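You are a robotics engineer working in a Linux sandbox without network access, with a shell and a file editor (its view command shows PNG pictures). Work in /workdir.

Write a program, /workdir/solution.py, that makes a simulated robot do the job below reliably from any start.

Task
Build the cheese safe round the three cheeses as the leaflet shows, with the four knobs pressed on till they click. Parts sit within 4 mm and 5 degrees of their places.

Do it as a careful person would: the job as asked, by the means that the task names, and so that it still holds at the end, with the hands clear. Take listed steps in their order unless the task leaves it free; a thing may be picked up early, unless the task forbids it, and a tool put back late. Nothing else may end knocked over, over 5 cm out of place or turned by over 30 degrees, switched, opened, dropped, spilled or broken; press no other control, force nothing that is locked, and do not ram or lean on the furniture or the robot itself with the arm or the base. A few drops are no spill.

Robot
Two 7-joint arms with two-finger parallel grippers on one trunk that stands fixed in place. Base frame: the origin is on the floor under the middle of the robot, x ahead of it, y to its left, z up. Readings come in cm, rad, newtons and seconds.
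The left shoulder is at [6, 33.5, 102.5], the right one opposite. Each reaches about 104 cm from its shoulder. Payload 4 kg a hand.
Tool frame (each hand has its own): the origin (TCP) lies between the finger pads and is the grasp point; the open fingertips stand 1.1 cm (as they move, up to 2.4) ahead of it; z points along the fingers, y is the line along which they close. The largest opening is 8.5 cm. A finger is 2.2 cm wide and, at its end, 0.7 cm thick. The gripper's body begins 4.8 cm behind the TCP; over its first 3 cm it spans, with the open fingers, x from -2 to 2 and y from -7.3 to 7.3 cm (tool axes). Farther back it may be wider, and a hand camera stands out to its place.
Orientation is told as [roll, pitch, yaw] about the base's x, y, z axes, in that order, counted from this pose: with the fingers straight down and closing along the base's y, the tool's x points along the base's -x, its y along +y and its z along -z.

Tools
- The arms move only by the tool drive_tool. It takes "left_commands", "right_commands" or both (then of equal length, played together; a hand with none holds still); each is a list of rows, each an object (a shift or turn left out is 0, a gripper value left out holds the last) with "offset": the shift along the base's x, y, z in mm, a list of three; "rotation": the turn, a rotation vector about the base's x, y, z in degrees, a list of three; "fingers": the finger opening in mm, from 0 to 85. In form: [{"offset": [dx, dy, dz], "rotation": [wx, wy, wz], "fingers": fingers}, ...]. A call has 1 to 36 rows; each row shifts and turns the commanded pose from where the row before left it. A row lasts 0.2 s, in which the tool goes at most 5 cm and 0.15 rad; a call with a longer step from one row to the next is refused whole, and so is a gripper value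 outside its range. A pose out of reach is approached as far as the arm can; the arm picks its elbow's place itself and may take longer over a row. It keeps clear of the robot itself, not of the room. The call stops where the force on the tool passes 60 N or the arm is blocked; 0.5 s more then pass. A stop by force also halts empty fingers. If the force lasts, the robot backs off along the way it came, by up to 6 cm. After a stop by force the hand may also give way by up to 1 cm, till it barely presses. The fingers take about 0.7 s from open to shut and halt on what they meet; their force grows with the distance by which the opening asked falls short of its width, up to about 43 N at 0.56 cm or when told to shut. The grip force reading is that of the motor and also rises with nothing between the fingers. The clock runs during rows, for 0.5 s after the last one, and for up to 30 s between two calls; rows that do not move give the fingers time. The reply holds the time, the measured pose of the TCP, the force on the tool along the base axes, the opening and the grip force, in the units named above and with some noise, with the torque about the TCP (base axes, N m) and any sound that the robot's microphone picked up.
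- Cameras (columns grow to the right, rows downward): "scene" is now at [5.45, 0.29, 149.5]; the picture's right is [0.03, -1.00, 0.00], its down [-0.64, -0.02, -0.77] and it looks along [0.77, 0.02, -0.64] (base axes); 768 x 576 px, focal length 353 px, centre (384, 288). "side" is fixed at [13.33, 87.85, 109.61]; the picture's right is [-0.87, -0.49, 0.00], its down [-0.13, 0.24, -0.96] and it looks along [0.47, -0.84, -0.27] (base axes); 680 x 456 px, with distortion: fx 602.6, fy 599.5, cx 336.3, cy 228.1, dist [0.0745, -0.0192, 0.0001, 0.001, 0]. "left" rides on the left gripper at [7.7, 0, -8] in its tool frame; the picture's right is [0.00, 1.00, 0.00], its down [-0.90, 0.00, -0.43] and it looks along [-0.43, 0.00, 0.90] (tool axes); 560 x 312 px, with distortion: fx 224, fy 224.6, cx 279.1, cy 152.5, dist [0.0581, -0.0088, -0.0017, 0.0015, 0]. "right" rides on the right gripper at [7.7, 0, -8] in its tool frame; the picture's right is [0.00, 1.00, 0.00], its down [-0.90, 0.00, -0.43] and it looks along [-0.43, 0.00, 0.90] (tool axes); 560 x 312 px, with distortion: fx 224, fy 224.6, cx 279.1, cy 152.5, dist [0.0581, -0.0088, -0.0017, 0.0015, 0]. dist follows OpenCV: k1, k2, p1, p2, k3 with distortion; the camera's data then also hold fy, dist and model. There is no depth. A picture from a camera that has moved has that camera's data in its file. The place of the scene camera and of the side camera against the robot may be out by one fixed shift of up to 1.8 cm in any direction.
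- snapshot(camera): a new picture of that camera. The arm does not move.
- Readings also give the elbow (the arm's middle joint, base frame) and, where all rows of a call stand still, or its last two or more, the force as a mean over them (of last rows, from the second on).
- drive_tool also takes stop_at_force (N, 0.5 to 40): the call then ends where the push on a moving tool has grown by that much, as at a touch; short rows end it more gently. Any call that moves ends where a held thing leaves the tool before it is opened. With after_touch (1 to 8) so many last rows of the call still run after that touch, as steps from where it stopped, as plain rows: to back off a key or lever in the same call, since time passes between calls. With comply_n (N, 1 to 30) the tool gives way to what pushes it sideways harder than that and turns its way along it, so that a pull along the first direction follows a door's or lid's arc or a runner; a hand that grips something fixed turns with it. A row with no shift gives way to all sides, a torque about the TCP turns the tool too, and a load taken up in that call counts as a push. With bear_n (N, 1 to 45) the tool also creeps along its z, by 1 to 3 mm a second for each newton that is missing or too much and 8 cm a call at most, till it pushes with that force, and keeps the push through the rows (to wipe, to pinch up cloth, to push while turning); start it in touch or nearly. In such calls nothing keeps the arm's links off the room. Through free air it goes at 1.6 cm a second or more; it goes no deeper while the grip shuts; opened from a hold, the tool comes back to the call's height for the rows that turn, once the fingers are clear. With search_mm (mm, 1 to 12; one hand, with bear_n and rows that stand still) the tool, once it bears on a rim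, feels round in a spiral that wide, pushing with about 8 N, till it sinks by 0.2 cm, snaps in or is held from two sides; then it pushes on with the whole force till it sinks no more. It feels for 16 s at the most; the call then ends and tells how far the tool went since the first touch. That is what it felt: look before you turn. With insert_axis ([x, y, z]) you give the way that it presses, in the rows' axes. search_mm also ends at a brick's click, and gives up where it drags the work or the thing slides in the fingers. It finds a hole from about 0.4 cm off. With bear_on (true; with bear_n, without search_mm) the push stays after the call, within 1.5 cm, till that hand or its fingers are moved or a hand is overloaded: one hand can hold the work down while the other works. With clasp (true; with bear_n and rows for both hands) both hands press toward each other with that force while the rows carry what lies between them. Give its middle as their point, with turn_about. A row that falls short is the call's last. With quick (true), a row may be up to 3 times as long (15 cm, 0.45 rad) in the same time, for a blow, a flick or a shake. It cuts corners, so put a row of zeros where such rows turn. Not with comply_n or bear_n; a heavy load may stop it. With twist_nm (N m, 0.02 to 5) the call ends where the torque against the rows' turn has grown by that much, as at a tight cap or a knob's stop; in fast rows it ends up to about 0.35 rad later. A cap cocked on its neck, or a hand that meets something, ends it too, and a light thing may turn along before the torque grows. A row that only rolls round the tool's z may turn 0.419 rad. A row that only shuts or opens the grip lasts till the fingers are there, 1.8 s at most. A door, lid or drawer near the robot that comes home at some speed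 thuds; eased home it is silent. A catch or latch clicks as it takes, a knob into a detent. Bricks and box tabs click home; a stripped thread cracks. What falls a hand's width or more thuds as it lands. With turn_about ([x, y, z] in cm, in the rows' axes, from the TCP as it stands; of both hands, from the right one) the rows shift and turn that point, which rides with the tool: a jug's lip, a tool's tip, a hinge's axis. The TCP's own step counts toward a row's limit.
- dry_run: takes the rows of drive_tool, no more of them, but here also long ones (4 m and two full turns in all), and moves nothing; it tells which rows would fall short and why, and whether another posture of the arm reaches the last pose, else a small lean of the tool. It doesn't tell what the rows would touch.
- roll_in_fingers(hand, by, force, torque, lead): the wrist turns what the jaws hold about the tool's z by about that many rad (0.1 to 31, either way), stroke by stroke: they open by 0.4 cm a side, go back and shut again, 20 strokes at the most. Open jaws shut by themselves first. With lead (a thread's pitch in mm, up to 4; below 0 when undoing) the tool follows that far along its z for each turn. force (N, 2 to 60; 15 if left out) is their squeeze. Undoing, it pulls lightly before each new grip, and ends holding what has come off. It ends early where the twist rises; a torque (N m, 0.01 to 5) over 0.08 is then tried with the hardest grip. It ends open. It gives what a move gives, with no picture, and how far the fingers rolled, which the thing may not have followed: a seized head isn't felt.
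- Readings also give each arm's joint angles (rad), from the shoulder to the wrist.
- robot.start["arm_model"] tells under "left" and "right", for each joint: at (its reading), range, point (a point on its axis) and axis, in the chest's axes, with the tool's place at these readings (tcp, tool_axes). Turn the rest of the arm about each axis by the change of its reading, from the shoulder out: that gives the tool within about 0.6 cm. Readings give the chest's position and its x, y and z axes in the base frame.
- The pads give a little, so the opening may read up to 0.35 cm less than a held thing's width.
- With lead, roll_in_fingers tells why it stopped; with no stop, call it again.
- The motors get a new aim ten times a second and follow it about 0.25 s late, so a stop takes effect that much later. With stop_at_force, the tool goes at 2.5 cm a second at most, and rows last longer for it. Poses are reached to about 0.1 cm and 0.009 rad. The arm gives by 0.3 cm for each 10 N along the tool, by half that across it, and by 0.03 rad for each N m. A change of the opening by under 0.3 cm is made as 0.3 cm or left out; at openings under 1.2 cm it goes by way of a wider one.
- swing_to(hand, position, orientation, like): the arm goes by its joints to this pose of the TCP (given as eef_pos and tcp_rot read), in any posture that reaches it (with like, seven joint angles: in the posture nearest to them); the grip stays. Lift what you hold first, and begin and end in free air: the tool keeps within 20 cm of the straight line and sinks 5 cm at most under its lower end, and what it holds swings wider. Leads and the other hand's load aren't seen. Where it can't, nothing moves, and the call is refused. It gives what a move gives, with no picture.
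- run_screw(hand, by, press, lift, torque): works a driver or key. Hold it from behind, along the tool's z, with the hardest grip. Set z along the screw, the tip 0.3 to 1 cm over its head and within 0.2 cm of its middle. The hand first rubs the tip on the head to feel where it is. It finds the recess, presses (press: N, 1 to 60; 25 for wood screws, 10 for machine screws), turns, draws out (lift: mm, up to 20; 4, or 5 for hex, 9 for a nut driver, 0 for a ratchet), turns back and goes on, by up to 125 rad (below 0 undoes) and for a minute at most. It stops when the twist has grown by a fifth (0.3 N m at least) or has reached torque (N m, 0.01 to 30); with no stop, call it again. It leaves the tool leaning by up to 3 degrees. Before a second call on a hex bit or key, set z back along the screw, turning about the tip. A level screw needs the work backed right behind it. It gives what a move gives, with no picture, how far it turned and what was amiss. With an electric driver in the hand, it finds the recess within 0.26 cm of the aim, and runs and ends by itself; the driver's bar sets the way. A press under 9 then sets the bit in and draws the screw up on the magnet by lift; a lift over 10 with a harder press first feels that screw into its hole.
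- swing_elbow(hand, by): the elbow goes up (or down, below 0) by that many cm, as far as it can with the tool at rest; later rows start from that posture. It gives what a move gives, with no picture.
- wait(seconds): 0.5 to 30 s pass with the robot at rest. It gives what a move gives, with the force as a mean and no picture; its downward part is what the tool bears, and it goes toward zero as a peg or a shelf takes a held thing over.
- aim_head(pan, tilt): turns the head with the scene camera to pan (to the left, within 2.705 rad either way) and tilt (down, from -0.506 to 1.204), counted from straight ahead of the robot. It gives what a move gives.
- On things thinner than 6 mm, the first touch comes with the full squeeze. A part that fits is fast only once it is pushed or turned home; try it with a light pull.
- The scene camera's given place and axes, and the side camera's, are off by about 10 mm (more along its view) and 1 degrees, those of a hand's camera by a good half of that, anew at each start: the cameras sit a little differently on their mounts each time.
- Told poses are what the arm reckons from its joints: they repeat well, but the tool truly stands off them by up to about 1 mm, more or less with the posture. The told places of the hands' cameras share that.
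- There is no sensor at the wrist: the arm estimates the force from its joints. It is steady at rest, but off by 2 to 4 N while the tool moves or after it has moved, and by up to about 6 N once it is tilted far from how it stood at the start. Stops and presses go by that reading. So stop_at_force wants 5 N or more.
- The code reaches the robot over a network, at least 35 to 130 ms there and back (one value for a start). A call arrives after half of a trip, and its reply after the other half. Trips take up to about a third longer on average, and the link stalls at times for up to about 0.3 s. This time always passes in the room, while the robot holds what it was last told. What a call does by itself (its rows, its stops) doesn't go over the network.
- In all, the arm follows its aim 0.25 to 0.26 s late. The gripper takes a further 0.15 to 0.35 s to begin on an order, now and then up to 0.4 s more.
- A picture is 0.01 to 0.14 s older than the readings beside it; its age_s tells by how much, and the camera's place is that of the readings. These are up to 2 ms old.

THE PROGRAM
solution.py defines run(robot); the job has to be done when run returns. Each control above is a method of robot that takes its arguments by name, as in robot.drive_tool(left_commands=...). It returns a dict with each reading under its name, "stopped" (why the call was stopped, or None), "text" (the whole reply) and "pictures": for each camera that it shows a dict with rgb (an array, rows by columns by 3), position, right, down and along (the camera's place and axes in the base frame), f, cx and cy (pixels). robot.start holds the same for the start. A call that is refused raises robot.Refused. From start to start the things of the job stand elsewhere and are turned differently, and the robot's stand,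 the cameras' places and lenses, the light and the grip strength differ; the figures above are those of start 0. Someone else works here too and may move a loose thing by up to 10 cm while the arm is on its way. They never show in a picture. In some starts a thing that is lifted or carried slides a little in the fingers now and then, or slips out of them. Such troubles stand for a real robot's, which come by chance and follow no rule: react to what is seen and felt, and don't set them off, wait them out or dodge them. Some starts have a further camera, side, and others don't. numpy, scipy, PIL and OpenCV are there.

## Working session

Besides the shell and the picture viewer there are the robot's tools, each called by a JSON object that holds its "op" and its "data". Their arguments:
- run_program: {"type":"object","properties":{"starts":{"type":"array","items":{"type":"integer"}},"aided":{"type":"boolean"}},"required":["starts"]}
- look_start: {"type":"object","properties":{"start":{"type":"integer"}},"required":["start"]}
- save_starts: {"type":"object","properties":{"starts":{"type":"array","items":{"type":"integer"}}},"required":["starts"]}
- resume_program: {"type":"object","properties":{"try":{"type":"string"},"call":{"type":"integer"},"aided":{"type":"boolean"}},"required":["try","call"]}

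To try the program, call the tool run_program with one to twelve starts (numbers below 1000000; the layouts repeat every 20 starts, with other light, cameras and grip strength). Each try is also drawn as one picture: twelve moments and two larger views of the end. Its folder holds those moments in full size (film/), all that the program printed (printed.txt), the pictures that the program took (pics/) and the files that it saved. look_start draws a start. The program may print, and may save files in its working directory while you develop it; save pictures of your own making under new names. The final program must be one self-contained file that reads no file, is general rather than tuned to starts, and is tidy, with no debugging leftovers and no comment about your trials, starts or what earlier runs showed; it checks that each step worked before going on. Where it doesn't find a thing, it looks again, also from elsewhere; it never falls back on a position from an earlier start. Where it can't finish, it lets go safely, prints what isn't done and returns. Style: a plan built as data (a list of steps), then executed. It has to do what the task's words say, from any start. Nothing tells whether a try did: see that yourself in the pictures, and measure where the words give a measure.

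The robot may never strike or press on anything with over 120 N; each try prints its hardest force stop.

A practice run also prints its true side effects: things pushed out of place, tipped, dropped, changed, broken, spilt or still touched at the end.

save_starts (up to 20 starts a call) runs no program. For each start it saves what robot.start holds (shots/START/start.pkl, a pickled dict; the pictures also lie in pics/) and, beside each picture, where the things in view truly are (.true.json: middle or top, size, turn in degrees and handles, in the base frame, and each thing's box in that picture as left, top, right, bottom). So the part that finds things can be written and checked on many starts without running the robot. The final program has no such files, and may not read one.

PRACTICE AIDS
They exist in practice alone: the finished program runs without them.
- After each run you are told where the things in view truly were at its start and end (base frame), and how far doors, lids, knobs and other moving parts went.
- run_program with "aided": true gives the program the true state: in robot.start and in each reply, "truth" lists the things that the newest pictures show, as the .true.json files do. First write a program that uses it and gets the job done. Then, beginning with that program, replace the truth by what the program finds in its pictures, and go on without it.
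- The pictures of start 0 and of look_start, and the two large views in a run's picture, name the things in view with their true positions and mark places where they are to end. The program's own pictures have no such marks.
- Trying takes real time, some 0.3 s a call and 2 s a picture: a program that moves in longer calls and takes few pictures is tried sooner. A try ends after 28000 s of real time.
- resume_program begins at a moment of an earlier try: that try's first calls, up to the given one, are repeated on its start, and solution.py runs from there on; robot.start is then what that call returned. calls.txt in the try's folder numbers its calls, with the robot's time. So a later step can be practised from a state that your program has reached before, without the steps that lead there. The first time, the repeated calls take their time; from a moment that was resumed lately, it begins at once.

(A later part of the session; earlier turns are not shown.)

```bash
cd /workdir; sed -n 1,340p dev/src/f_job.py
```

```text
# ---------------------------------------------------------------- keeping track of things

CLEAR = TABLE + 17.5        # nothing of the job stands higher
SEEN = 0.42                 # the least support that counts as a sighting of a part
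SAFE_SEEN = 0.55            # and of the safe, which many straight edges resemble


def aligned(pose, like, period):
    """Of the poses that look the same, the one turned most nearly like another."""
    off = yaw_of(pose) - yaw_of(like)
    return pose @ turn(z=(wrap(off, period) if period else 0) - off)


def shows_hole(view, place):
    """Whether a knob that stands about there has a dark hole in its top."""
    pose = fit([view], UPTURNED_KNOB.shape, place, UPTURNED_KNOB.doubt).pose
    top = at_height(np.r_[[(0, 0)], circle(0.8, count=8)], KNOB.shape.height)
    middle, *rim = sample(view.tones, view.project(apply(pose, top))[None])[0, :, 2]
    return middle < np.median(rim) - 0.55


def attitude_of(views, place):
    """Which way up a knob is, and its sighting. It may roll a little from one view to the next."""
    disc = np.concatenate([circle(radius, count=int(30 * radius)) for radius in np.arange(0.1, 2, 0.2)])
    points = apply(place, at_height(disc, 1))
    brass = np.mean([view.likeness("brass", points[None])[0] for view in views], 0)
    place = shift(*np.average(points, 0, brass ** 4 + 1e-6)[:2], place[2, 3])
    upturned = np.mean([shows_hole(view, place) for view in views]) > 0.5
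    options = [(kind, [fit([view], kind.shape, place @ attitude, kind.doubt * (1, 1, 0, 1, 1, 0.5)) for view in views])
               for kind in ([UPTURNED_KNOB] if upturned else [KNOB, LYING_KNOB]) for attitude in kind.attitudes()]
    kind, sightings = max(options, key=lambda option: sum(seen.support for seen in option[1]))
    return kind, best_fit(views, kind.shape, [best(sightings).pose], kind.doubt * (1, 1, 2, 1, 1, 1))


@dataclass(eq=False)
class Part:
    kind: Kind
    pose: np.ndarray        # in the base frame while it is loose, in the floor's once it is built in
    ground: float = TRAY    # the height of what it stands on while it is loose
    barred: tuple = ()      # headings at which the fingers met something beside it
    unsure: bool = False    # whether it may be lying otherwise than its kind says


class Workplace:
    """The arms, and what their cameras have shown of the safe and the parts."""

    def __init__(self, robot):
        self.link = Link(robot)
        self.arms = {side: Arm(self.link, side) for side in ("left", "right")}
        self.floor = None
        self.loose = []
        self.built = {}         # by the name of the seat
        self.knob_fell = False
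        self.rounds = 0         # of looking, so that each is from other sides than the last

    def bodies(self, without=()):
        """The (shape, pose) pairs of all known parts but the floor."""
        return ([(p.kind.shape, p.pose) for p in self.loose if p not in without] +
                [(p.kind.shape, self.floor @ p.pose) for p in self.built.values() if p not in without])

    def missing(self, kind):
        return kind.count - sum(p.kind.name == kind.name for p in [*self.loose, *self.built.values()])

    def is_free(self, tool, opening, margin, without=()):
        """Whether the hand can be there without meeting a part or the trays."""
        points = apply(tool, hand_points(opening))
        return points[:, 2].min() > TABLE + 0.1 and not any(
            shape.holds(apply(inverse(pose), points), margin)
            for shape, pose in self.bodies(without) if apart(pose, tool) < 30)

    def use(self, side):
        """Sends the other arm home, out of the way."""
        for arm in self.arms.values():
            if arm.side != side and apart(arm.pose, arm.home) > 2:
                arm.travel(arm.home, CLEAR + 5)
        return self.arms.get(side)

    # ---- in one view

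    def see_part(self, view, part):
        """A close search for a part, round where it is thought to be."""
        guess = at_level(part.kind.handle(part.pose), part.ground)
        attitudes = [turn(z=yaw_of(guess))] if part.kind.fallen else None
        found = detect(view, part.kind, guess[:3, 3], 1.8, 1, [guess], attitudes)
        return [Sighting(aligned(seen.pose, guess, part.kind.period), seen.support)
                for seen in found if seen.support > SEEN]

    def recognise(self, view, kind, centre, radius):
        """Sightings of parts of a kind near the centre, other than the known ones."""
        view = view.among(self.bodies())
        return [seen for rough in detect(view, kind, (*centre[:2], TRAY), radius, kind.count) if rough.support > 0.3
                for seen in self.see_part(view, Part(kind, rough.pose))]

    def see_safe(self, view, radius=0.0):
        """Brings the floor's pose up to date from a view, and returns the sighting if there is one."""
        frame = [p for p in self.built.values() if p.kind in (POST, ROOF)]
        shape = Assembly([(FLOOR.shape, np.eye(4))] + [(p.kind.shape, p.pose) for p in frame])
        view = view.among(self.bodies(frame))
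        starts = [self.floor]
        for height in (0, -1.3, 1.3) if view.rough else (0,) if radius else ():
            starts += search(view, shape, self.floor[:3, 3] + (0, 0, height), radius,
                             FLOOR.attitudes(yaw_of(self.floor)), 5)
        seen = best_fit([view], shape, starts, [0.4, 0.4, 0.8 if view.rough else 0.03, 0, 0, 1.5])
        if seen.support > (SEEN if view.rough else SAFE_SEEN):
            self.floor = at_level(seen.pose, TABLE)
            return seen
        return None

    def hints(self, kinds):
        """Where the head's camera sees parts of these kinds, the likeliest first."""
        view = View(self.link.picture("scene"))
        found = [seen for kind in kinds
                 for seen in detect(view, kind, (60, 0, TABLE if kind is FLOOR else TRAY), 60, kind.count + 1)]
        return [seen.pose for seen in sorted(found, key=lambda s: -s.support) if seen.support > 0.3]

    def room_in_front(self):
        """How far the head's camera sees bare table in front of the floor."""
        self.use(None)
        view = View(self.link.picture("scene"))
        found = detect(view, FLOOR, self.floor[:3, 3], 5)
        if not found:
            raise Trouble("the head's camera does not show the floor")
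        ways = np.arange(1.5, 25, 0.5)
        strips = np.dstack(np.meshgrid(-9.5 - ways, np.linspace(-10, 10, 11), 0, indexing="ij"))
        tones = sample(view.tones, view.project(apply(aligned(found[0].pose, self.floor, FLOOR.period), strips)))
        warmth, light = tones[..., :2].sum(2), tones[..., 2] - np.median(tones[:4, :, 2])
        other = (warmth < 0.12) | (light < -0.6) | (warmth < np.median(warmth[:4]) - 0.14) & (light < -0.15)
        return min(ways[other.any(1)], default=ways[-1])

    # ---- from several sides

    def views_of(self, arm, point, distance, lowest=CLEAR + 2, lean=10):
        """Views of a point from above, from several sides in turn."""
        self.rounds += 1
        for heading in np.array([-75, 0, 70]) + 15 * np.sin(2.0 * self.rounds):
            pose = arm.looking_at(point, heading * arm.outward, lean, distance)
            pose = at_level(pose, max(pose[2, 3], lowest if self.is_free(pose, WIDE, 2) else CLEAR + 2))
            if arm.slack(pose) >= 0:
                arm.travel(pose, CLEAR + 3)
                yield arm.view()

    def lookouts(self, arm, places):
        """Views of the places from high up, then of the rest of the table."""
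        sweep = [shift(x, arm.outward * y, TABLE) for y in (5, 35) for x in (42, 62)]
        visited = []
        for place in list(places) + sweep:
            if all(apart(place, other) > 12 for other in visited):
                visited.append(place)
                for view in self.views_of(arm, (*place[:2, 3], TRAY + 3), 31):
                    yield view, place

    def find_floor(self):
        self.use(None)
        for view, place in self.lookouts(self.arms["right"], self.hints([FLOOR]) if self.floor is None else [self.floor]):
            known, self.floor = self.floor, shift(*place[:3, 3]) if self.floor is None else self.floor
            if self.see_safe(view, 20):
                return
            self.floor = known
        raise Trouble("the floor was not found")

    def calibrate_camera(self, side):
        arm = self.use(side)
        views, poses = [], []
        for heading, lean in ((-100, 0), (-50, 20), (0, 0), (10, 30), (60, -10), (110, 10)):
            middle = apply(self.floor, (0, 0, FLOOR_HEIGHT))
            arm.travel(arm.looking_at(middle, -heading * arm.outward, lean, 23), CLEAR + 1)
            view = arm.view()
            seen = self.see_safe(view, 12)
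            if not seen:
                continue
            if apart(shift(*middle), self.floor) > 3:
                views, poses = [], []
            views.append(view)
            poses.append(fit([view], FLOOR.shape, seen.pose, [1, 1, 1, 1, 1, 2]).pose)
        if len(views) < 4:
            raise Trouble("the floor was not seen from enough sides")
        mount, floor, unexplained = calibrate(views, FLOOR.shape, poses)
        if unexplained > 0.15:
            raise Trouble("the views of the floor disagree")
        arm.mount, self.floor = mount, at_level(floor, TABLE)

    def agreement(self, views, kind, pose):
        """How well the two best views bear out a sighting; 0 unless both do."""
        guess = at_level(kind.handle(pose), TRAY)
        again = [judge(view.among(self.bodies()), kind, guess) for view in views]
        supports = sorted(seen.support for seen in again if apart(kind.handle(seen.pose), guess) < 0.9)[-2:]
        return sum(supports) if len(supports) == 2 and supports[0] > SEEN else 0

    def take_stock(self, side, places=()):
        """Finds all loose parts of one hand's afresh."""
        self.use(None)
        self.loose = [p for p in self.loose if p.kind.hand != side]
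        kinds = [kind for kind in PARTS if kind.hand == side and self.missing(kind)]
        hints = [pose for pose in self.hints(kinds) if apart(pose, self.floor) > 14]
        near = [pose[:3, 3] for pose in hints if apart(pose, hints[0]) < 28]
        middle = [shift(*(np.min(near, 0) + np.max(near, 0)) / 2)] if near else []
        views, poses = [], {kind.name: [] for kind in kinds}
        for view, place in self.lookouts(self.arms[side], [*places, *middle, *hints]):
            views.append(view)
            for kind in filter(self.missing, kinds):
                poses[kind.name] += [seen.pose for seen in self.recognise(view, kind, place[:3, 3], 24)]
                ranked = [Sighting(pose, self.agreement(views[-3:], kind, pose)) for pose in poses[kind.name]]
                for seen in sorted(ranked, key=lambda s: -s.support):
                    if seen.support and self.missing(kind) and not overlaps(kind.shape, seen.pose, self.bodies()):
                        self.loose.append(Part(kind, seen.pose, unsure=kind is KNOB and self.knob_fell))
            if not any(self.missing(kind) for kind in kinds):
                return
        raise Trouble("not found: " + ", ".join(kind.name for kind in kinds if self.missing(kind)))

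    def survey(self, knob):
        """Finds out from close by which way up a knob has come to rest. One that isn't there is forgotten."""
        arm, place = self.use(KNOB.hand), shift(*knob.pose[:2, 3], knob.ground)
        arm.fingers(WIDE)
        views = [view.among(self.bodies([knob])) for view in self.views_of(arm, apply(place, (0, 0, 1)), 17, TRAY, -15)]
        self.loose.remove(knob)
        kind, seen = attitude_of(views, place)
        if seen.support > SEEN:
            self.loose.append(Part(kind, seen.pose, knob.ground))


# ---------------------------------------------------------------- building

TIP_UP = 72     # a fallen knob that is turned so far settles on its next face


@dataclass
class Grasp:
    name: str               # of the seat that the part is taken for
    part: Part
    grip: np.ndarray        # the tool in the part's frame
    seat: np.ndarray        # where the part is to go, in the floor's frame
    pitch: float = 0.0      # how far the hand leans off a thin part's plane to reach it
    cost: float = 0.0
    in_hand: np.ndarray = None  # the part in the tool's frame, once it is held
    as_taken: np.ndarray = None

    @property
    def kind(self):
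        return self.part.kind

    @property
    def tool(self):
        """The tool as it takes the part, which it draws upright."""
        return self.kind.handle(self.part.pose) @ turn(y=self.pitch) @ shift(z=-self.kind.hold) @ self.grip

    def seen_in(self, views):
        """The held part's pose in the tool's frame, as the views show it; it may have slid or swung."""
        kind, turns = self.kind, self.kind.period > 0
        pads = shift(z=pad_reach(kind.width) - kind.bite)
        down = -views[-1].fingers[0][1][2, :3]
        drops = (0,) if kind.soft else np.arange(0, kind.reach_over - 0.3, 0.35)
        slid = [shift(*drop * down) @ shift(way) @ self.as_taken for drop in drops for way in (0, 0.4, -0.4, 0.8, -0.8)]
        swung = [pads @ turn(y=angle) @ inverse(pads) @ self.in_hand for angle in kind.swings]
        spread = [0.2, 0.04, 0 if kind.soft else 0.12, 0.3, 1.0 * turns, 0.3 * turns]
        views = [view.from_hand() for view in views]
        still, *others = [fit(views, kind.shape, pose, spread, pads) for pose in [self.in_hand] + slid + swung]
        seen = best(others) if best(others).support > still.support + 0.05 else still
        return seen.pose if seen.support > 0.3 else self.in_hand

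    def has_moved_to(self, in_hand):
        return np.linalg.norm((in_hand - self.in_hand)[:3, 3]) > 0.35


class Job(Workplace):
    def __init__(self, robot):
        super().__init__(robot)
        self.held = None        # a grasp
        self.vacant = {}        # by kind: where the last part of it stood
        self.clicks_before = 0  # as the newest part came to the safe

    def get_ready(self):
        for arm in sorted(self.arms.values(), key=lambda arm: -arm.outward * arm.pose[1, 3]):
            arm.swing_home()
            arm.fingers(WIDE)
        self.link.call("aim_head", pan=0.0, tilt=0.95)

    # ---- bringing the floor within reach

    def is_handy(self, floor, most_lean):
        """Whether the arms reach every seat on a floor that stands there."""
        def reaches(kind, seat, grip):
            low, arm = floor @ seat @ grip, self.arms[kind.hand]
            return min(arm.slack(low), arm.slack(at_level(low, CLEAR - 1.5 + grip[2, 3]))) >= 1

        return all(any(reaches(kind, seat, kind.grip(heading, lean))
                       for lean in LEANS if lean <= most_lean for heading in kind.headings)
                   for kind, seat in SEATS.values())

    def draw_floor_near(self):
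        """Slides the bare floor toward the robot as long as the arms can't work over it and there is room."""
        for _ in range(4):
            if self.built or self.is_handy(self.floor, 20):
                return
            ways = np.arange(0, self.room_in_front() - 2, 0.5)
            if len(ways) < 3:
                return
            self.pull_floor(next((way for way in ways if self.is_handy(self.floor @ shift(-way), 15)), ways[-1]))

    def pull_floor(self, way):
        """Pulls with two fingertips behind the floor, if it is still there, and looks where it has got to."""
        arm, start = self.arms["right"], self.floor
        tips = [start @ hand_pose((11.3, 0, 1.3), 0, lean) @ shift(z=-pad_reach(WIDE)) for lean in range(15, 50, 5)]
        behind = next((pose for pose in tips if arm.slack(shift(z=4) @ pose) > 0), tips[-1])
        arm.fingers(WIDE)
        arm.travel(shift(z=4) @ behind, CLEAR)
        if not arm.feel([behind], 12, 0.5):
            arm.feel([start @ shift(-way - 0.9) @ inverse(start) @ behind], 25, 0.5)
        arm.go(start @ shift(0.6, 0, 4) @ inverse(start) @ arm.pose)
        self.floor = start @ shift(-way)
        arm.travel(arm.looking_at(self.floor[:3, 3], 0, 10, 28), CLEAR)
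        if not self.see_safe(arm.view(), 12):
            self.find_floor()

    # ---- taking a part

    def carry_height(self, grip):
        """The least height of the tool at which a part clears all others."""
        tallest = max([TABLE + 15] + [pose[2, 3] + shape.height for shape, pose in self.bodies()])
        return tallest + 0.8 + grip[2, 3]

    def reach(self, grasp, leaving):
        """The arm's slack on the way down to where a grasp leaves its part."""
        arm = self.arms[grasp.kind.hand]
        return min(arm.slack(leaving), arm.slack(at_level(leaving, max(leaving[2, 3], self.carry_height(grasp.grip)))))

    def destinations(self, part, name):
        """Where a part may be left, and at what cost.

        A fallen knob is tipped up in a vacant place. Failing that, it is laid there the other way round.
        """
        if not part.kind.fallen:
            return [(SEATS[name][1] @ turn(z=way), 0) for way in part.kind.ways]
        spot = inverse(self.floor) @ shift(*self.vacant[KNOB][:2, 3], TRAY) @ turn(z=yaw_of(part.pose))
        tipped = shift(z=1.35) @ turn(y=-TIP_UP) @ shift(z=-part.kind.hold)
        return ([(spot @ turn(z=way) @ tipped, 0) for way in part.kind.ways] +
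                [(spot @ turn(z=way), 30 + abs(abs(wrap(way)) - 150) / 10) for way in part.kind.ways])

    def grasps(self, part, name):
        """The ways of taking a part that the arm reaches at both ends, without the hand meeting anything."""
```

```bash
cd /workdir; sed -n 341,660p dev/src/f_job.py; cat dev/src/g_plan.py
```

```text
        kind, arm = part.kind, self.arms[part.kind.hand]
        options = []
        for heading, lean, pitch, (seat, cost) in itertools.product(kind.headings, kind.leans, kind.pitches,
                                                                    self.destinations(part, name)):
            grasp = Grasp(name, part, kind.grip(heading, lean), seat, pitch)
            taking, leaving = grasp.tool, self.floor @ seat @ grasp.grip
            slack = min(arm.slack(taking), arm.slack(shift(z=max(kind.stands, 3)) @ taking), self.reach(grasp, leaving))
            if slack >= 0:
                grasp.cost = (cost + abs(lean) / 5 + abs(pitch) + 2 * max(0, 2 - slack)
                              + abs(heading_of(leaving) - heading_of(taking)) / 400
                              + 10 * max(0, arm.sticks_out(taking), arm.sticks_out(leaving))
                              + sum((6 + 30 * kind.fallen) * np.cos(np.radians(heading_of(taking) - barred)) ** 2
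                                    for barred in part.barred))
                options.append((grasp, taking, leaving))
        for margin, penalty in ((0.4, 0), (0.15, 3)):
            for grasp, taking, leaving in sorted(options, key=lambda option: option[0].cost):
                if (self.is_free(taking, kind.width + kind.play, margin, [part])
                        and self.is_free(leaving, kind.width + 0.8, margin, [part])):
                    grasp.cost += penalty
                    yield grasp

    def choose(self, name):
        options = [next(self.grasps(part, name), None) for part in self.loose if part.kind.name == SEATS[name][0].name]
        if not any(options):
            raise Trouble(f"there is no way to take the {name} to its place")
        return min(filter(None, options), key=lambda grasp: grasp.cost + apart(grasp.part.pose, self.floor) / 100)

    def approach(self, name):
        """Goes over a part and looks, till it is where the grasp expects it."""
        sought = SEATS[name][0]
        arm = self.use(sought.hand)
        for _ in range(6):
            if self.missing(sought):
                self.take_stock(sought.hand, [self.vacant[sought]] if sought in self.vacant else [])
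            for knob in [part for part in self.loose if part.unsure]:
                self.survey(knob)
            if self.missing(sought):
                continue
            grasp = self.choose(name)
            part, kind, expected = grasp.part, grasp.kind, grasp.tool
            arm.fingers(kind.width + kind.play)
            arm.travel(arm.within_reach(shift(z=kind.reach_over + 4.5) @ expected), CLEAR + 2)
            view = arm.view().among(self.bodies([part]))
            found = self.see_part(view, part)
            if not found:
                self.loose.remove(part)
                self.vacant.setdefault(sought, part.pose)
                continue
            part.pose = found[0].pose
            if apart(expected, grasp.tool) < 1 and abs(wrap(heading_of(expected) - heading_of(grasp.tool))) < 10:
                return grasp, view
        raise Trouble(f"the {sought.name} is not where it was seen")

    def straddle(self, grasp, earlier):
        """Lowers the open fingers round the part, and centres them on what a last look shows."""
        part, kind, arm, tool = grasp.part, grasp.kind, self.arms[grasp.kind.hand], grasp.tool
        over = shift(z=kind.reach_over + 0.6) @ tool
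        arm.go(over)
        arm.settle(over, (0, 0, 2), 0.08)
        if arm.feel([tool], 12, 0.4):
            part.barred += (heading_of(tool),)
            raise Trouble(f"the fingers met something on their way to the {kind.name}")
        view, spread = arm.view().among(self.bodies([part])), kind.doubt * (0.6, 0.6, 2.5, 1, 1, 0.6)
        seen = best_fit([earlier, view], kind.shape, [part.pose], spread, kind.handle(part.pose))
        if min(seen.support, fit([view], kind.shape, seen.pose, spread / 3).support + 0.1) < SEEN:
            raise Trouble(f"the {kind.name} is not between the fingers")
        part.pose = seen.pose
        if np.linalg.norm((grasp.tool - tool)[:3, 3]) > 0.8:
            raise Trouble(f"the {kind.name} is not midway between the fingers")
        arm.settle(grasp.tool, (0, 0, 2), 0.06)

    def pick(self, name):
        grasp, view = self.approach(name)
        kind, arm = grasp.kind, self.arms[grasp.kind.hand]
        self.straddle(grasp, view)
        if not (arm.take_softly(kind.width, kind.soft) if kind.soft else arm.take(kind.width)):
            arm.fingers(kind.width + kind.play)
            raise Trouble(f"the fingers missed the {kind.name}")
        self.loose.remove(grasp.part)
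        self.held = grasp
        if grasp.part.ground == TRAY:
            self.vacant[kind] = grasp.part.pose
        off = apply(inverse(arm.pose), grasp.tool[:3, 3]) * (1, 0, 1)
        grasp.in_hand = grasp.as_taken = shift(*off) @ inverse(grasp.grip)
        arm.go(shift(z=max(kind.stands, 1)) @ arm.pose, 0.8)

    def fetch(self, name):
        """Ends with a part in the hand that can go on the seat as it is held."""
        kind = SEATS[name][0]
        for _ in range(8):
            grasp = self.held
            if grasp is None:
                self.draw_floor_near()
                if kind is ROOF:
                    self.measure_for(self.choose(name))
                self.pick(name)
            elif grasp.kind.fallen:
                self.put_down(grasp, self.floor @ grasp.seat, unsure=True)
            elif self.reach(grasp, self.floor @ grasp.seat @ inverse(grasp.in_hand)) < -1:
                self.put_down(grasp, grasp.part.pose)
            else:
                return grasp
        raise Trouble(f"no {kind.name} could be taken up the right way")

    def measure_for(self, grasp):
        """Looks at the safe from where the hand will be, before it holds a part that hides the safe."""
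        arm = self.use(grasp.kind.hand)
        arm.fingers(WIDE)
        for _ in range(3):
            before = self.floor
            arm.travel(arm.within_reach(shift(z=5) @ before @ grasp.seat @ grasp.grip), CLEAR + 3)
            if self.see_safe(arm.view(), 12) and apart(before, self.floor) < 1:
                return
        raise Trouble("the safe is not where it was seen")

    # ---- seating it

    def look_past(self, grasp):
        """A view past the held part, which is measured in it.

        A slide is believed only if it shows against a second background too. Then the hand has moved for that.
        """
        arm = self.arms[grasp.kind.hand]
        views = [arm.view()]
        in_hand = grasp.seen_in(views)
        if grasp.has_moved_to(in_hand):
            height = max(arm.pose[2, 3], self.carry_height(inverse(in_hand)))
            aside = shift(*-3 * unit(arm.pose[:3, 0] * (1, 1, 0))) @ at_level(arm.pose, height)
            arm.travel(arm.within_reach(aside), height)
            views.append(arm.view())
            in_hand = grasp.seen_in(views)
        grasp.in_hand = in_hand
        return views[-1].among([(grasp.kind.shape, arm.pose @ in_hand)])

    def carry(self, grasp, goal):
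        """Up with room to spare, as the part may slide down in the fingers, across and down."""
        self.arms[grasp.kind.hand].travel(goal, self.carry_height(inverse(grasp.in_hand)) + 2.2)

    def line_up(self, grasp):
        """Carries the part to the safe, and measures both in one picture."""
        kind, arm = grasp.kind, self.arms[grasp.kind.hand]
        toward, sideways, up = kind.glance
        sure = apart(arm.pose @ grasp.in_hand, self.floor @ grasp.seat) < 1
        for radius in (0, 0, 3, 14, 14, 14):
            entry = shift(z=kind.entry) @ self.floor @ grasp.seat @ inverse(grasp.in_hand)
            if self.reach(grasp, entry) < -1:
                raise Trouble(f"the seat of the {grasp.name} is out of reach")
            stands = [shift(*apply(turn(z=heading_of(entry)), (toward, side * sideways, up))) @ entry for side in (1, -1)]
            stand = min(stands, key=lambda pose: apart(pose, shift(*arm.shoulder)))
            height = self.carry_height(inverse(grasp.in_hand))
            low = stand[2, 3] < height - 2
            stand = arm.within_reach(stand if sure and low else at_level(stand, max(height, stand[2, 3])))
            self.carry(grasp, stand)
            before, view = self.floor, self.look_past(grasp)
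            steady = self.see_safe(view, radius) and apart(before, self.floor) < 0.8
            if kind is ROOF and apart(before, self.floor) < 0.5:
                self.floor = before
            if steady and (sure or not low) and arm.pose[2, 3] < stand[2, 3] + 2:
                return
            sure = steady
        raise Trouble("the safe is not where it was seen")

    def sink(self, arm, goal, pace):
        """Feels its way down, on past stops that prove to be nothing, and tells how far it fell short."""
        for _ in range(3):
            before = arm.pose[2, 3]
            if not arm.feel([goal], 8, pace) or arm.pose[2, 3] < goal[2, 3] + 0.3 or before - arm.pose[2, 3] < 0.1:
                break
        return arm.pose[2, 3] - goal[2, 3]

    def lower(self, grasp, seated):
        """Lowers the held part till it is seated, and tells whether it got there."""
        kind, arm = grasp.kind, self.arms[grasp.kind.hand]
        over = shift(z=kind.entry + (0.9 if kind.swings else 0.5)) @ seated
        arm.go(at_level(over, max(arm.pose[2, 3], over[2, 3])))
        arm.go(over, 1.5)
        arm.settle(over, grasp.in_hand[:3, 3])
        entered = not kind.entry or self.sink(arm, shift(z=kind.entry - (2 if kind.swings else 0.7)) @ seated, 0.1) < 0.4
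        if entered and kind.swings:
            entered = abs(rotation_vector(grasp.seen_in([arm.view()]) @ inverse(grasp.in_hand))[1]) < 5
        if entered and self.sink(arm, shift(z=-0.1) @ seated, 0.3 if kind.swings else 0.15) < 0.4 + kind.entry / 5:
            return True
        arm.go(at_level(arm.pose, over[2, 3] + (2 if kind.swings else 0.5)), 1)
        return False

    def put_in(self, grasp):
        """Tries the seat, and a little to each side. What needs no holder is taken anew after that."""
        misses = [(0, 0), (0, 0), *circle(0.12, count=4)] if grasp.kind is not ROOF else [(0, 0)]
        for miss in misses:
            self.line_up(grasp)
            if self.lower(grasp, shift(*miss) @ self.floor @ grasp.seat @ inverse(grasp.in_hand)):
                return
        if not grasp.kind.stands and grasp.part.ground == TRAY:
            self.put_down(grasp, grasp.part.pose, unsure=grasp.kind is KNOB)
        raise Trouble(f"the {grasp.kind.name} would not go in")

    def put_down(self, grasp, place, unsure=False):
        """Leaves the held part loose on its tray, in its holder if it has one."""
        arm, tool = self.arms[grasp.kind.hand], place @ inverse(grasp.in_hand)
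        over = shift(z=grasp.kind.stands + 1.5) @ tool
        self.carry(grasp, over)
        for miss in [(0, 0), *circle(0.12, count=4)]:
            arm.settle(shift(*miss) @ over, grasp.in_hand[:3, 3])
            if self.sink(arm, shift(*miss, -0.05) @ tool, 0.15) < 1:
                break
            arm.go(over, 1)
        else:
            self.sink(arm, tool, 0.15)
        self.let_go(grasp)
        foot = place if not grasp.kind.fallen else shift(*apply(place, (0, 0, grasp.kind.hold))[:2], TRAY)
        self.loose.append(Part(grasp.kind, foot, grasp.part.ground, unsure=unsure))

    def let_go(self, grasp):
        kind, arm = grasp.kind, self.arms[grasp.kind.hand]
        self.held = None
        arm.fingers(kind.width + 0.8)
        arm.go(shift(z=kind.reach_over + 1) @ arm.pose, 1.5)

    def inspect(self, name):
        """Makes sure that a built part sits on its seat. If it doesn't, it counts as loose again."""
        part = self.built[name]
        kind, arm = part.kind, self.use(part.kind.hand)
        top = apply(self.floor @ part.pose, (0, 0, kind.shape.height))
        arm.go(arm.within_reach(at_level(arm.pose, max(arm.pose[2, 3] + 3, CLEAR + 2))))
        arm.fingers(WIDE)
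        views = []
        for view in itertools.chain([arm.view()], self.views_of(arm, top, 22)):
            self.see_safe(view, 1) or self.see_safe(view, 14)
            place = self.floor @ part.pose
            views.append(view.among(self.bodies([part]) + [(FLOOR.shape, self.floor)]))
            found = self.see_part(views[-1], Part(kind, place, place[2, 3]))
            if found and kind.sits(place, found[0].pose):
                return
        del self.built[name]
        starts = [seen.pose for seen in found] + [shift(z=z) @ place for z in np.arange(0, kind.entry + 0.5, 0.5)]
        seen = best_fit(views, kind.shape, starts, kind.doubt * (1, 1, 3, 1, 1, 1))
        if seen.support > SEEN:
            self.loose.append(Part(kind, seen.pose, seen.pose[2, 3]))
        self.knob_fell |= kind is KNOB
        raise Trouble(f"the {name} is not on its seat")

    def build_in(self, name):
        """Puts a part on its seat unless it is there already, and checks it."""
        if name not in self.built:
            grasp = self.fetch(name)
            self.clicks_before = self.link.clicks
            self.put_in(grasp)
            self.built[name] = Part(grasp.kind, grasp.seat)
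            self.let_go(grasp)
        self.inspect(name)

    def fasten(self, name):
        self.build_in(name)
        if self.link.clicks == self.clicks_before:
            self.press_home(self.built[name])
            self.inspect(name)

    def press_home(self, knob):
        """Presses a knob with the shut fingertips till it clicks."""
        arm = self.arms[KNOB.hand]
        top = apply(self.floor @ knob.pose, (0, 0, KNOB.shape.height))
        touches = [hand_pose(top, yaw_of(self.floor), lean) @ shift(z=-pad_reach(0)) for lean in LEANS]
        touch = next((pose for pose in touches if arm.slack(shift(z=3) @ pose) > 0.5), touches[-1])
        arm.travel(shift(z=3) @ touch, touch[2, 3] + 3)
        arm.fingers(0)
        arm.go(shift(z=0.6) @ touch, 1.5)
        arm.settle(shift(z=0.6) @ touch, (0, 0, pad_reach(0)), 0.08)
        rest = arm.reading("force")[2]
        for _ in range(25):
            drift = (touch - arm.pose)[:2, 3]
            arm.drive([{"offset": [*(3 * drift), -1.5]}] * 2)
            too_far = arm.reading("force")[2] - rest > 38 or arm.pose[2, 3] < touch[2, 3] - 0.7
            if self.link.clicks > self.clicks_before or too_far:
                break
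        for _ in range(25):
            if arm.pose[2, 3] > touch[2, 3] + 0.3:
                break
            drift = (touch - arm.pose)[:2, 3]
            arm.drive([{"offset": [*(2 * drift), 2.5]}] * 3)
        arm.rise(touch[2, 3] + 3)
        if self.link.clicks == self.clicks_before:
            raise Trouble("the knob did not click")

    # ---- after trouble

    def note_slip(self, grasp, arm):
        """A part that slipped out is first sought on its seat, if it was over that, or else where it came from."""
        self.held = None
        if apart(arm.pose @ grasp.in_hand, self.floor @ grasp.seat) < 1 and not grasp.kind.fallen:
            self.built[grasp.name] = Part(grasp.kind, grasp.seat)
        elif grasp.kind.name == KNOB.name:
            self.knob_fell = True
        else:
            self.loose.append(grasp.part)

    def recover(self):
        """Brings the empty hands up, ready for another go."""
        for arm in self.arms.values():
            if not arm.grip:
                if self.held and self.held.kind.hand == arm.side:
                    self.note_slip(self.held, arm)
                arm.fingers(min(WIDE, arm.reading("width") + 0.4))
                arm.rise(CLEAR + 3)
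                arm.fingers(WIDE)

    def give_up(self):
        """Puts a held part back where it was taken from, and takes the hands clear."""
        self.recover()
        if self.held:
            self.put_down(self.held, self.held.part.pose)
        self.use(None)

# ---------------------------------------------------------------- the plan

ATTEMPTS = 6


@dataclass(frozen=True)
class Step:
    what: str
    action: callable
    arguments: tuple = ()


def seat(kind, x, y, z, yaw=0.0):
    return kind, shift(x, y, z) @ turn(z=yaw)


def each(verb, action, *names):
    return [Step(f"{verb} the {name}", action, (name,)) for name in names]


POST_FOOT = FLOOR_HEIGHT - TENON
ROOF_FOOT = POST_FOOT + POST_TOP
KNOB_FOOT = ROOF_FOOT + ROOF_THICKNESS + 0.1

# Where the leaflet shows each part, in the floor's frame.
SEATS = {"back left post": seat(POST, 7.2, 7.2, POST_FOOT, 0),
         "back right post": seat(POST, 7.2, -7.2, POST_FOOT, -90),
         "front left post": seat(POST, -7.2, 7.2, POST_FOOT, 90),
         "front right post": seat(POST, -7.2, -7.2, POST_FOOT, 180),
         "camembert": seat(CAMEMBERT, 2.4, 2.8, FLOOR_HEIGHT),
         "blue cheese wedge": seat(WEDGE, 2.4, -3.4, FLOOR_HEIGHT),
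         "gouda block": seat(GOUDA, -3.4, 0, FLOOR_HEIGHT, -90),
         "left panel": seat(PANEL, 0, 7.2, FLOOR_HEIGHT, 90),
         "back panel": seat(PANEL, 7.2, 0, FLOOR_HEIGHT),
         "right panel": seat(PANEL, 0, -7.2, FLOOR_HEIGHT, 90),
         "roof": seat(ROOF, 0, 0, ROOF_FOOT),
         "door": seat(DOOR, -7.2, 0, FLOOR_HEIGHT),
         "back left knob": seat(KNOB, 7.8, 7.8, KNOB_FOOT),
         "back right knob": seat(KNOB, 7.8, -7.8, KNOB_FOOT),
         "front left knob": seat(KNOB, -7.8, 7.8, KNOB_FOOT),
         "front right knob": seat(KNOB, -7.8, -7.8, KNOB_FOOT)}

PLAN = [
    Step("move the arms aside", Job.get_ready),
    Step("find the floor", Job.find_floor),
    Step("bring the floor within reach", Job.draw_floor_near),
    Step("calibrate the left camera", Job.calibrate_camera, ("left",)),
    Step("calibrate the right camera", Job.calibrate_camera, ("right",)),
    Step("find the posts, panels, door and knobs", Job.take_stock, ("right",)),
    *each("stand", Job.build_in, "back left post", "back right post", "front left post", "front right post"),
    Step("find the cheeses and the roof", Job.take_stock, ("left",)),
    *each("set down", Job.build_in, "camembert", "blue cheese wedge", "gouda block"),
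    *each("check", Job.build_in, "camembert", "blue cheese wedge"),
    *each("slide in", Job.build_in, "left panel", "back panel", "right panel"),
    *each("put on", Job.build_in, "roof"),
    *each("slide in", Job.build_in, "door"),
    *each("press on", Job.fasten, "back left knob", "back right knob", "front left knob", "front right knob"),
    Step("take the hands clear", Job.use, (None,)),
]


def carry_out(job, step):
    """Tries a step till it works. Returns the last trouble if it never does."""
    last = None
    for _ in range(ATTEMPTS):
        try:
            if last:
                job.recover()
            step.action(job, *step.arguments)
            return None
        except Trouble as trouble:
            last = trouble
    return last


def run(robot):
    job = Job(robot)
    for number, step in enumerate(PLAN):
        trouble = carry_out(job, step)
        if trouble:
            carry_out(job, Step("let go safely", Job.give_up))
            print(f"Stopped: {trouble}. Not done: " + "; ".join(s.what for s in PLAN[number:]))
            return
    print("The cheese safe is built.")
```

```bash
cd /workdir; cat dev/hooks.py dev/build.py dev/sum.py dev/lg.sh dev/ov.py dev/t24.py
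```

```text
# ======== development hooks (not part of the final program)
import pickle, time, traceback, functools, inspect as _insp
_LOG=open('log.txt','w'); _SN=[]; _ST={'n':0,'step':'','truth':None,'job':None,'t0':time.time()}
np.set_printoptions(precision=2,suppress=True,linewidth=200)
def log(*a): print(*a,file=_LOG,flush=True)
def tilt_of(pose): return np.degrees(np.arccos(np.clip(abs(pose[2, 2]), 0, 1)))
def ps(T): return '(%.2f %.2f %.2f y%.1f t%.1f)'%(*T[:3,3],yaw_of(T),tilt_of(T))
def six(T): return '[%.2f %.2f %.2f | %.1f %.1f %.1f]'%(*T[:3,3],*rotation_vector(T))
_call=Link.call
def _c(self,tool,**a):
    r=_call(self,tool,**a); _ST['n']+=1
    if 'truth' in r: _ST['truth']=r['truth']
    for h,sg in(('left',1),('right',-1)):
        if sg*r[h+'_elbow'][1]>max(59,_ST.get('el'+h,0)+1): log('    ELBOW #%d'%_ST['n'],tool,r[h+'_elbow'],r[h+'_eef_pos'],np.degrees(r[h+'_tcp_rot']).round(),np.round(r[h+'_joint angles'],1))
        _ST['el'+h]=max(_ST.get('el'+h,0),sg*r[h+'_elbow'][1])
    extra={k:v for k,v in r.items() if k not in self.robot.start and 'allow a turn' not in k and 'mean force' not in k and k!='truth'}
    h=a.get('hand') or ('left' if 'left_commands' in a else 'right')
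    rows=a.get(h+'_commands',[])
    if r['stopped'] or extra or tool in('swing_elbow','swing_to') or (tool=='drive_tool' and 'click' in _ST['step'] and r[h+'_force'][2]>6) or 'stop_at_force' in a or 'bear_n' in a or 0:
        log('    #%d'%_ST['n'],'t%.0f'%r['clock'],h[0],{k:v for k,v in a.items() if 'commands' not in k} or rows[0].get('fingers',''),r[h+'_eef_pos'],'F',r[h+'_force'],'w',r[h+'_width'],r[h+'_grip_force'],str(r['stopped'] or '')[:150],str(extra or '')[:260])
    return r
Link.call=_c
def _p(self,camera):
    self.call('wait',seconds=0.5); r=self.robot.snapshot(camera=camera); _ST['n']+=1
    p=r['pictures'][camera]; q=dict(p); job=_ST['job']
    q.update(cam=camera,name=_ST['step'],truth=r.get('truth'),last={k:v for k,v in self.readings.items() if k not in('pictures','truth','text')},
             mount=job.arms[camera].mount if camera in job.arms else None,floor=job.floor,call=_ST['n'],
             loose=[(x.kind.name,x.pose) for x in job.loose],built=[(x.kind.name,x.pose) for x in job.built.values()])
    _SN.append(q); _ST['pic']=len(_SN)-1
    if r.get('truth'): _ST['truth']=r['truth']
    return p
Link.picture=_p
_fit=fit
def fit(*a,**k):
    s=_fit(*a,**k); _ST.setdefault('fits',[]).append(s); return s
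def _wrap(cls,name,after):
    f=getattr(cls,name)
    @functools.wraps(f)
    def g(self,*a,**k):
        _ST['fits']=[]; r=f(self,*a,**k); after(self,r,*a,**k); return r
    setattr(cls,name,g)
def _sup(): return ' '.join('%.2f'%s.support for s in sorted(_ST['fits'],key=lambda s:-s.support)[:5])
def _tr(name): return [(t['centre'],t['yaw'],t['tilt']) for t in (_ST['truth'] or []) if name in t['name']]
def _caller(): return [f.function for f in _insp.stack(0) if f.function in('recognise','approach','inspect','straddle','lower','survey')][:1]
_wrap(Job,'recognise',lambda s,r,view,kind,*a,**k: log('  p%d'%_ST['pic'],'recognise',kind.name,['%.0f,%.0f:%.2f'%(*x.pose[:2,3],x.support) for x in r]))
_wrap(Job,'take_stock',lambda s,r,side,*a: log('  stock',[x.kind.name+ps(x.kind.handle(x.pose))[:-6] for x in s.loose if x.kind.hand==side]))
def _part(s,r,view,part):
    c=_caller()
    if c==['approach']: log('  p%d'%_ST['pic'],'near',part.kind.name,*([six(inverse(part.kind.handle(part.pose))@part.kind.handle(r[0].pose)),'%.2f'%r[0].support,ps(r[0].pose)] if r else ['NONE',_sup()]))
    if c==['inspect']: log('  p%d'%_ST['pic'],'inspect',*([six(inverse(part.kind.handle(part.pose))@part.kind.handle(r[0].pose)),'%.2f'%r[0].support] if r else ['NONE',_sup()]))
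_wrap(Job,'see_part',_part)
_bf=best_fit
def best_fit(views,shape,poses,*a):
    r=_bf(views,shape,poses,*a)
    if len(views)>1: log('  p%d'%_ST['pic'],'twoview' if _caller()!=['survey'] else 'hypo',six(inverse(a[1])@r.pose@inverse(poses[0])@a[1] if a[1:] else inverse(poses[0])@r.pose),'%.2f'%r.support,ps(r.pose),*(['last %.2f'%_fit(views[-1:],shape,r.pose,a[0]/3).support] if a[1:] else []))
    return r
_wrap(Job,'see_safe',lambda s,r,*a,**k: log('  p%d'%_ST['pic'],'safe',bool(r),ps(s.floor),_sup(),_tr('floor')))
def _held(s,r,views):
    _SN[-1]['held']=(s.kind.name,s.in_hand,r); _SN[-1]['grasp']=(s.as_taken,_caller())
    pads=shift(z=pad_reach(s.kind.width)-s.kind.bite)
    log('  p%d'%_ST['pic'],'held',six(inverse(pads)@r@inverse(s.in_hand)@pads),'%.2f'%_ST['fits'][0].support,'%.2f'%max(x.support for x in _ST['fits']),*(['2VIEWS'] if len(views)>1 else []),*(['entered'] if _caller()==['lower'] else []))
_wrap(Grasp,'seen_in',_held)
_wrap(Job,'survey',lambda s,r,k: log('  p%d'%_ST['pic'],'SURVEY',[({UPTURNED_KNOB:'upturned',LYING_KNOB:'lying',KNOB:'upright'}.get(p.kind),ps(p.pose)) for p in s.loose[-1:]],_tr('knob')))
_wrap(Job,'put_down',lambda s,r,g,place,**k: log('  PUTDOWN',ps(place)))
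_wrap(Job,'pull_floor',lambda s,r,way: log('  pulled',way,ps(s.floor)))
_wrap(Job,'choose',lambda s,r,*a: log('  choose',ps(r.part.pose),'pick h%.0f lean %.0f pitch %.0f -> h%.0f cost %.1f'%(heading_of(r.tool),tilt_of(r.grip),r.pitch,heading_of(s.floor@r.seat@r.grip),r.cost)))
def _slip(s,r,g,arm):
    log('  SLIP',g.name,'tool',ps(arm.pose),'picked',ps(g.part.pose)); s.link.picture(arm.side); log('  TRUTH',_tr(g.part.kind.name))
_wrap(Job,'note_slip',_slip)
_wrap(Job,'hints',lambda s,r,*a: log('  p%d'%_ST['pic'],'hints',[x[:2,3].round(0).tolist() for x in r[:8]]))
_sq=Arm.squeeze
def _q(self,o):
    f=_sq(self,o); log('    squeeze #%d %.3f -> w %.2f F %.1f'%(_ST['n'],o,self.reading('width'),f),self.reading('eef_pos')); return f
Arm.squeeze=_q
_set=Arm.settle
def _s(self,goal,point,*a):
    n=_ST['n']; _set(self,goal,point,*a); _ST['n']-n>4 and log('    settle',_ST['n']-n,(apply(self.pose,point)-apply(goal,point)),'J',np.round(self.reading('joint angles'),1))
Arm.settle=_s
_cal=calibrate
def calibrate(*a):
    r=_cal(*a); log('  calibrate',six(r[0]),ps(r[1]),'%.3f'%r[2]); return r
_init=Job.__init__
_STATES=[]
def _i(self,robot):
    st=_ST.get('resume')
    if st: robot.start['arm_model']=st['model']
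    _init(self,robot); _ST['job']=self
    if st:
        K={k.name:k for k in PARTS}; _ST['n']=st['n']; self.floor=st['floor']
        self.loose=[Part(K[n],T) for n,T in st['loose']]; self.built={n:Part(SEATS[n][0],T) for n,T in st['built'].items()}
        self.loose=[p for p in self.loose if p.kind.name not in _ST.get('forget',())]
        for h in self.arms: self.arms[h].mount=st['mount'][h]
        PLAN[:]=PLAN[[s.what for s in PLAN].index(st['what']):]
Job.__init__=_i
def _step(st):
    def act(job,*a):
        _STATES.append(dict(what=st.what,n=_ST['n'],floor=job.floor,loose=[(x.kind.name,x.pose) for x in job.loose],built={n:x.pose for n,x in job.built.items()},mount={h:a.mount for h,a in job.arms.items()},model=job.link.robot.start['arm_model']))
        _ST['step']=st.what; log('== %s  (call %d, %.0f s real)'%(st.what,_ST['n'],time.time()-_ST['t0']))
        try: return getattr(Job,st.action.__name__)(job,*a)
        except Trouble as e: log('  TROUBLE',repr(e)); raise
    return Step(st.what,act,st.arguments)
PLAN=[_step(s) for s in PLAN]
_run=run
def run(robot):
    try: _run(robot)
    except Exception as e: log(traceback.format_exc()); print('EXC',repr(e),_ST['step'])
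    finally: pickle.dump(_SN,open('snaps.pkl','wb')); pickle.dump(_STATES,open('states.pkl','wb')); log('elbows',_ST.get('elleft'),_ST.get('elright'),'calls',_ST['n'],'real %.0f'%(time.time()-_ST['t0']))
"""build.py [final] [resume RUN STEP] [extra.py ...]"""
import glob,sys,pickle,base64
args=sys.argv[1:]
s='\n\n'.join(open(f).read().strip('\n')+'\n' for f in sorted(glob.glob('/workdir/dev/src/*.py')))
if 'final' not in args:
    s+=open('/workdir/dev/hooks.py').read()
    if 'resume' in args:
        k=args.index('resume'); run,step=args[k+1:k+3]; del args[k:k+3]
        folder=sorted(glob.glob(f'/workdir/runs/{run}*'))[0]
        st=[x for x in pickle.load(open(folder+'/states.pkl','rb')) if step in x['what']][0]
        print(folder.split('/')[-1],'call',st['n'],st['what'])
        s+='\n_ST["resume"]=pickle.loads(__import__("base64").b64decode(%r))\n'%base64.b64encode(pickle.dumps(st))
    for f in args: s+='\n'+open(f).read()
open('/workdir/solution.py','w').write(s); compile(s,'solution.py','exec'); print(len(s.splitlines()),'lines')
"""sum.py RUN : what is unusual in the logs"""
import sys,glob,re
for f in sorted(glob.glob(f'/workdir/runs/{sys.argv[1]}*/log.txt')):
    L=open(f).read().split('\n'); print('##',f.split('/')[-2],[l for l in L if 'calls' in l][-1:], 'swings',sum("'by'" in l for l in L),'snaps',sum('snap' in l for l in L))
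    step=''; ch=[]; sq=0
    for l in L:
        out=None
        if l.startswith('=='): step=re.sub(r'(stand|set down|slide in|put on|press on) the |  \(.*','',l[3:]); sq=0
        elif 'TROUBLE' in l or 'Error' in l or 'leant' in l or 'thud' in l: out=l
        elif 'stopped in' in l and 'changed by as much' not in l: out=l
        elif 'squeeze' in l:
            sq+=1
            if float(re.search(r'F (\S+)',l)[1])>3.3 and ' 0.000' not in l or sq==12: out=l
        elif 'NONE' in l: out=l
        elif ' near ' in l or 'twoview' in l:
            m=re.search(r'\[(.*?)\] (\S+)',l); v=[float(x) for x in m[1].replace('|','').split()]
            if max(map(abs,v[:3]))>(0.6 if 'near' in l else 0.25) or float(m[2])<0.55 or max(map(abs,v[3:]))>4: out=l
        elif ' inspect ' in l:
            m=re.search(r'\[(.*?)\] (\S+)',l); v=[float(x) for x in m[1].replace('|','').split()]
            if any(k in step for k in('camem','wedge','gouda')) and 'check' not in step: ch.append('%.2f,%.2f,%.1f(%d)'%(v[0],v[1],v[5],sq))
            if max(abs(v[0]),abs(v[1]))>(0.4 if 'panel' in step or 'door' in step else 0.22) or abs(v[2])>0.3 or float(m[2])<0.55 or max(map(abs,v[3:]))>2: out=l.split('[(')[0]
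        elif ' held [' in l:
            m=re.search(r'\[(.*?)\] (.*)',l); v=[float(x) for x in m[1].replace('|','').split()]
            if max(map(abs,v[:3]))>0.3 or max(map(abs,v[3:]))>2 or max(map(float,m[2].split()[:2]))<0.45: out=l
        elif ' safe ' in l:
            if 'False' in l or float(re.search(r'\) (\S+)',l)[1])<0.55: out=l.split('[(')[0]
        elif 'recognise' in l and '[]' in l: out=l
        elif any(k in l for k in('TRUTH','SLIP','SURVEY','PUTDOWN','ELBOW','2VIEWS',"'like'",'out of reach','pulled')) and 'aside' not in step: out=l
        if out: print('  ',step,'|',re.sub(r'\s+',' ',out)[:int(sys.argv[2]) if len(sys.argv)>2 else 170])
    print('   cheeses',*ch)
#!/bin/bash
# lg.sh RUN [from-step] [to-step]
f=$(ls -d /workdir/runs/$1*|head -1)/log.txt
awk -v a="$2" -v b="$3" 'BEGIN{p=(a=="")} /^==/{ if(a!=""&&index($0,a))p=1; else if(b!=""&&index($0,b))p=0 } p' $f | sed -e 's/ \[(\[.*$//' -e "s/{'stop_at_force': \([0-9.]*\)}/S\1/" | cut -c1-${W:-210}
"""ov.py scale cols RUN:idx[:kind][:truth] ... overlays of the program's belief (taken from the NEXT picture's record) or of the truth"""
import sys; sys.path.insert(0,'/workdir/dev')
from lib import *
ims=[]; C={}
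for a in sys.argv[3:]:
    f=a.split(':'); S=C.setdefault(f[0],load(f[0])); k=int(f[1]); p=S[k]; q=S[min(k+1,len(S)-1)]
    v=View(p,p['mount'])
    items=[(n,T) for n,T in q['loose']]+[(n,q['floor']@T) for n,T in q['built']]+([('floor',q['floor'])] if q['floor'] is not None else [])
    if 'truth' in f: items=truthposes(p['truth'])
    if 'held' in p and 'truth' not in f: items.append((p['held'][0],toolpose(p)@p['held'][2]))
    if len(f)>2 and f[2]: items=[x for x in items if x[0] in f[2].split(',')]
    ims.append(overlay(v,[(SHAPES[n],T) for n,T in items],sc=float(sys.argv[1]),label=a[4:]))
mont(ims,int(sys.argv[2]),'/workdir/view/a.png')
"""crops round a place: t24.py RUN x y idx..."""
import sys; sys.path.insert(0,'/workdir/dev')
from lib import *
ims=[]
for spec in sys.argv[2:]:
    run,x,y,idx=spec.split(':'); S=load(run); c3=np.array([float(x),float(y),75.4])
    for k in map(int,idx.split(',')):
        p=S[k]; v=View(p,p['mount'])
        c=v.project(c3); d=np.linalg.norm(v.eye-c3); r=int(2.4/d*224)
        im=cv2.getRectSubPix(v.image[:,:,::-1].astype(np.uint8),(2*r,2*r),tuple(map(float,c)))
        im=cv2.resize(im,(300,300),interpolation=cv2.INTER_CUBIC)[::-1,::-1].copy()
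        cv2.putText(im,'%d h%.0f d%.0f'%(k,heading_of(toolpose(p)),d),(5,18),0,.55,(0,255,255),1); ims.append(im)
mont(ims,int(sys.argv[1]),'/workdir/view/a.png')
```

```bash
cd /workdir; W=200 dev/lg.sh 037_start7 "front right knob" | head -70; python3 dev/ov.py 1.2 3 037_start7:93:none 037_start7:95:none 037_start7:97:none 037_start7:99:none 037_start7:101:none 037_start7:103:none
```

```text
== press on the front right knob  (call 810, 766 s real)
  choose (45.66 -32.84 74.30 y-0.0 t0.0) pick h45 lean 0 pitch 0 -> h30 cost 6.0
  p105 near knob [0.05 -0.08 0.03 | 0.0 0.0 0.0] 0.75 (45.71 -32.92 74.33 y-0.0 t0.0)
    #818 t1064 r S12 [45.81, -33.01, 77.9] F [-2.3, 0.4, 3.1] w 3.87 0.1 stopped in row 6 (right hand): the force on the tool changed by as much as was asked; the commanded pose now lies on the row's 
  TROUBLE Trouble('the fingers met something on their way to the knob')
== press on the front right knob  (call 823, 774 s real)
  choose (45.71 -32.92 74.33 y-0.0 t0.0) pick h135 lean 0 pitch 0 -> h60 cost 6.2
  p106 near knob [0.13 0.05 0.12 | 0.0 0.0 0.0] 0.67 (45.84 -32.87 74.44 y-0.0 t0.0)
    #831 t1080 r S12 [45.89, -32.78, 77.91] F [-2.2, -1.0, 3.1] w 3.84 0.0 stopped in row 6 (right hand): the force on the tool changed by as much as was asked; the commanded pose now lies on the row'
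  TROUBLE Trouble('the fingers met something on their way to the knob')
== press on the front right knob  (call 836, 783 s real)
  choose (45.84 -32.87 74.44 y-0.0 t0.0) pick h45 lean 0 pitch 0 -> h30 cost 12.0
  p107 near knob [-0.20 -0.08 -0.14 | 0.0 0.0 0.0] 0.75 (45.64 -32.95 74.30 y-0.0 t0.0)
    #844 t1097 r S12 [45.68, -32.97, 77.92] F [-1.5, -0.1, 3.6] w 3.81 0.0 stopped in row 6 (right hand): the force on the tool changed by as much as was asked; the commanded pose now lies on the row'
  TROUBLE Trouble('the fingers met something on their way to the knob')
== press on the front right knob  (call 849, 792 s real)
  choose (45.64 -32.95 74.30 y-0.0 t0.0) pick h135 lean 0 pitch 0 -> h60 cost 12.2
  p108 near knob [0.17 0.04 0.13 | 0.0 0.0 0.0] 0.70 (45.82 -32.91 74.43 y-0.0 t0.0)
    #857 t1114 r S12 [45.83, -32.9, 77.95] F [-2.5, -0.7, 2.2] w 3.84 0.0 stopped in row 6 (right hand): the force on the tool changed by as much as was asked; the commanded pose now lies on the row's
  TROUBLE Trouble('the fingers met something on their way to the knob')
== press on the front right knob  (call 862, 802 s real)
  choose (45.82 -32.91 74.43 y-0.0 t0.0) pick h45 lean 0 pitch 0 -> h30 cost 18.0
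  p109 near knob [-0.15 -0.05 -0.13 | 0.0 0.0 0.0] 0.75 (45.66 -32.96 74.29 y-0.0 t0.0)
    #870 t1131 r S12 [45.86, -33.09, 77.87] F [-1.0, 1.3, 0.2] w 3.92 0.0 stopped in row 6 (right hand): the force on the tool changed by as much as was asked; the commanded pose now lies on the row's
  TROUBLE Trouble('the fingers met something on their way to the knob')
== press on the front right knob  (call 875, 810 s real)
  choose (45.66 -32.96 74.29 y-0.0 t0.0) pick h135 lean 0 pitch 0 -> h60 cost 18.2
  p110 near knob [0.15 0.04 0.14 | 0.0 0.0 0.0] 0.71 (45.81 -32.92 74.43 y-0.0 t0.0)
    #883 t1149 r S12 [46.06, -32.67, 77.88] F [-1.6, -1.3, 2.0] w 3.87 0.0 stopped in row 6 (right hand): the force on the tool changed by as much as was asked; the commanded pose now lies on the row'
  TROUBLE Trouble('the fingers met something on their way to the knob')
elbows 35.99 46.92 calls 891 real 822
```

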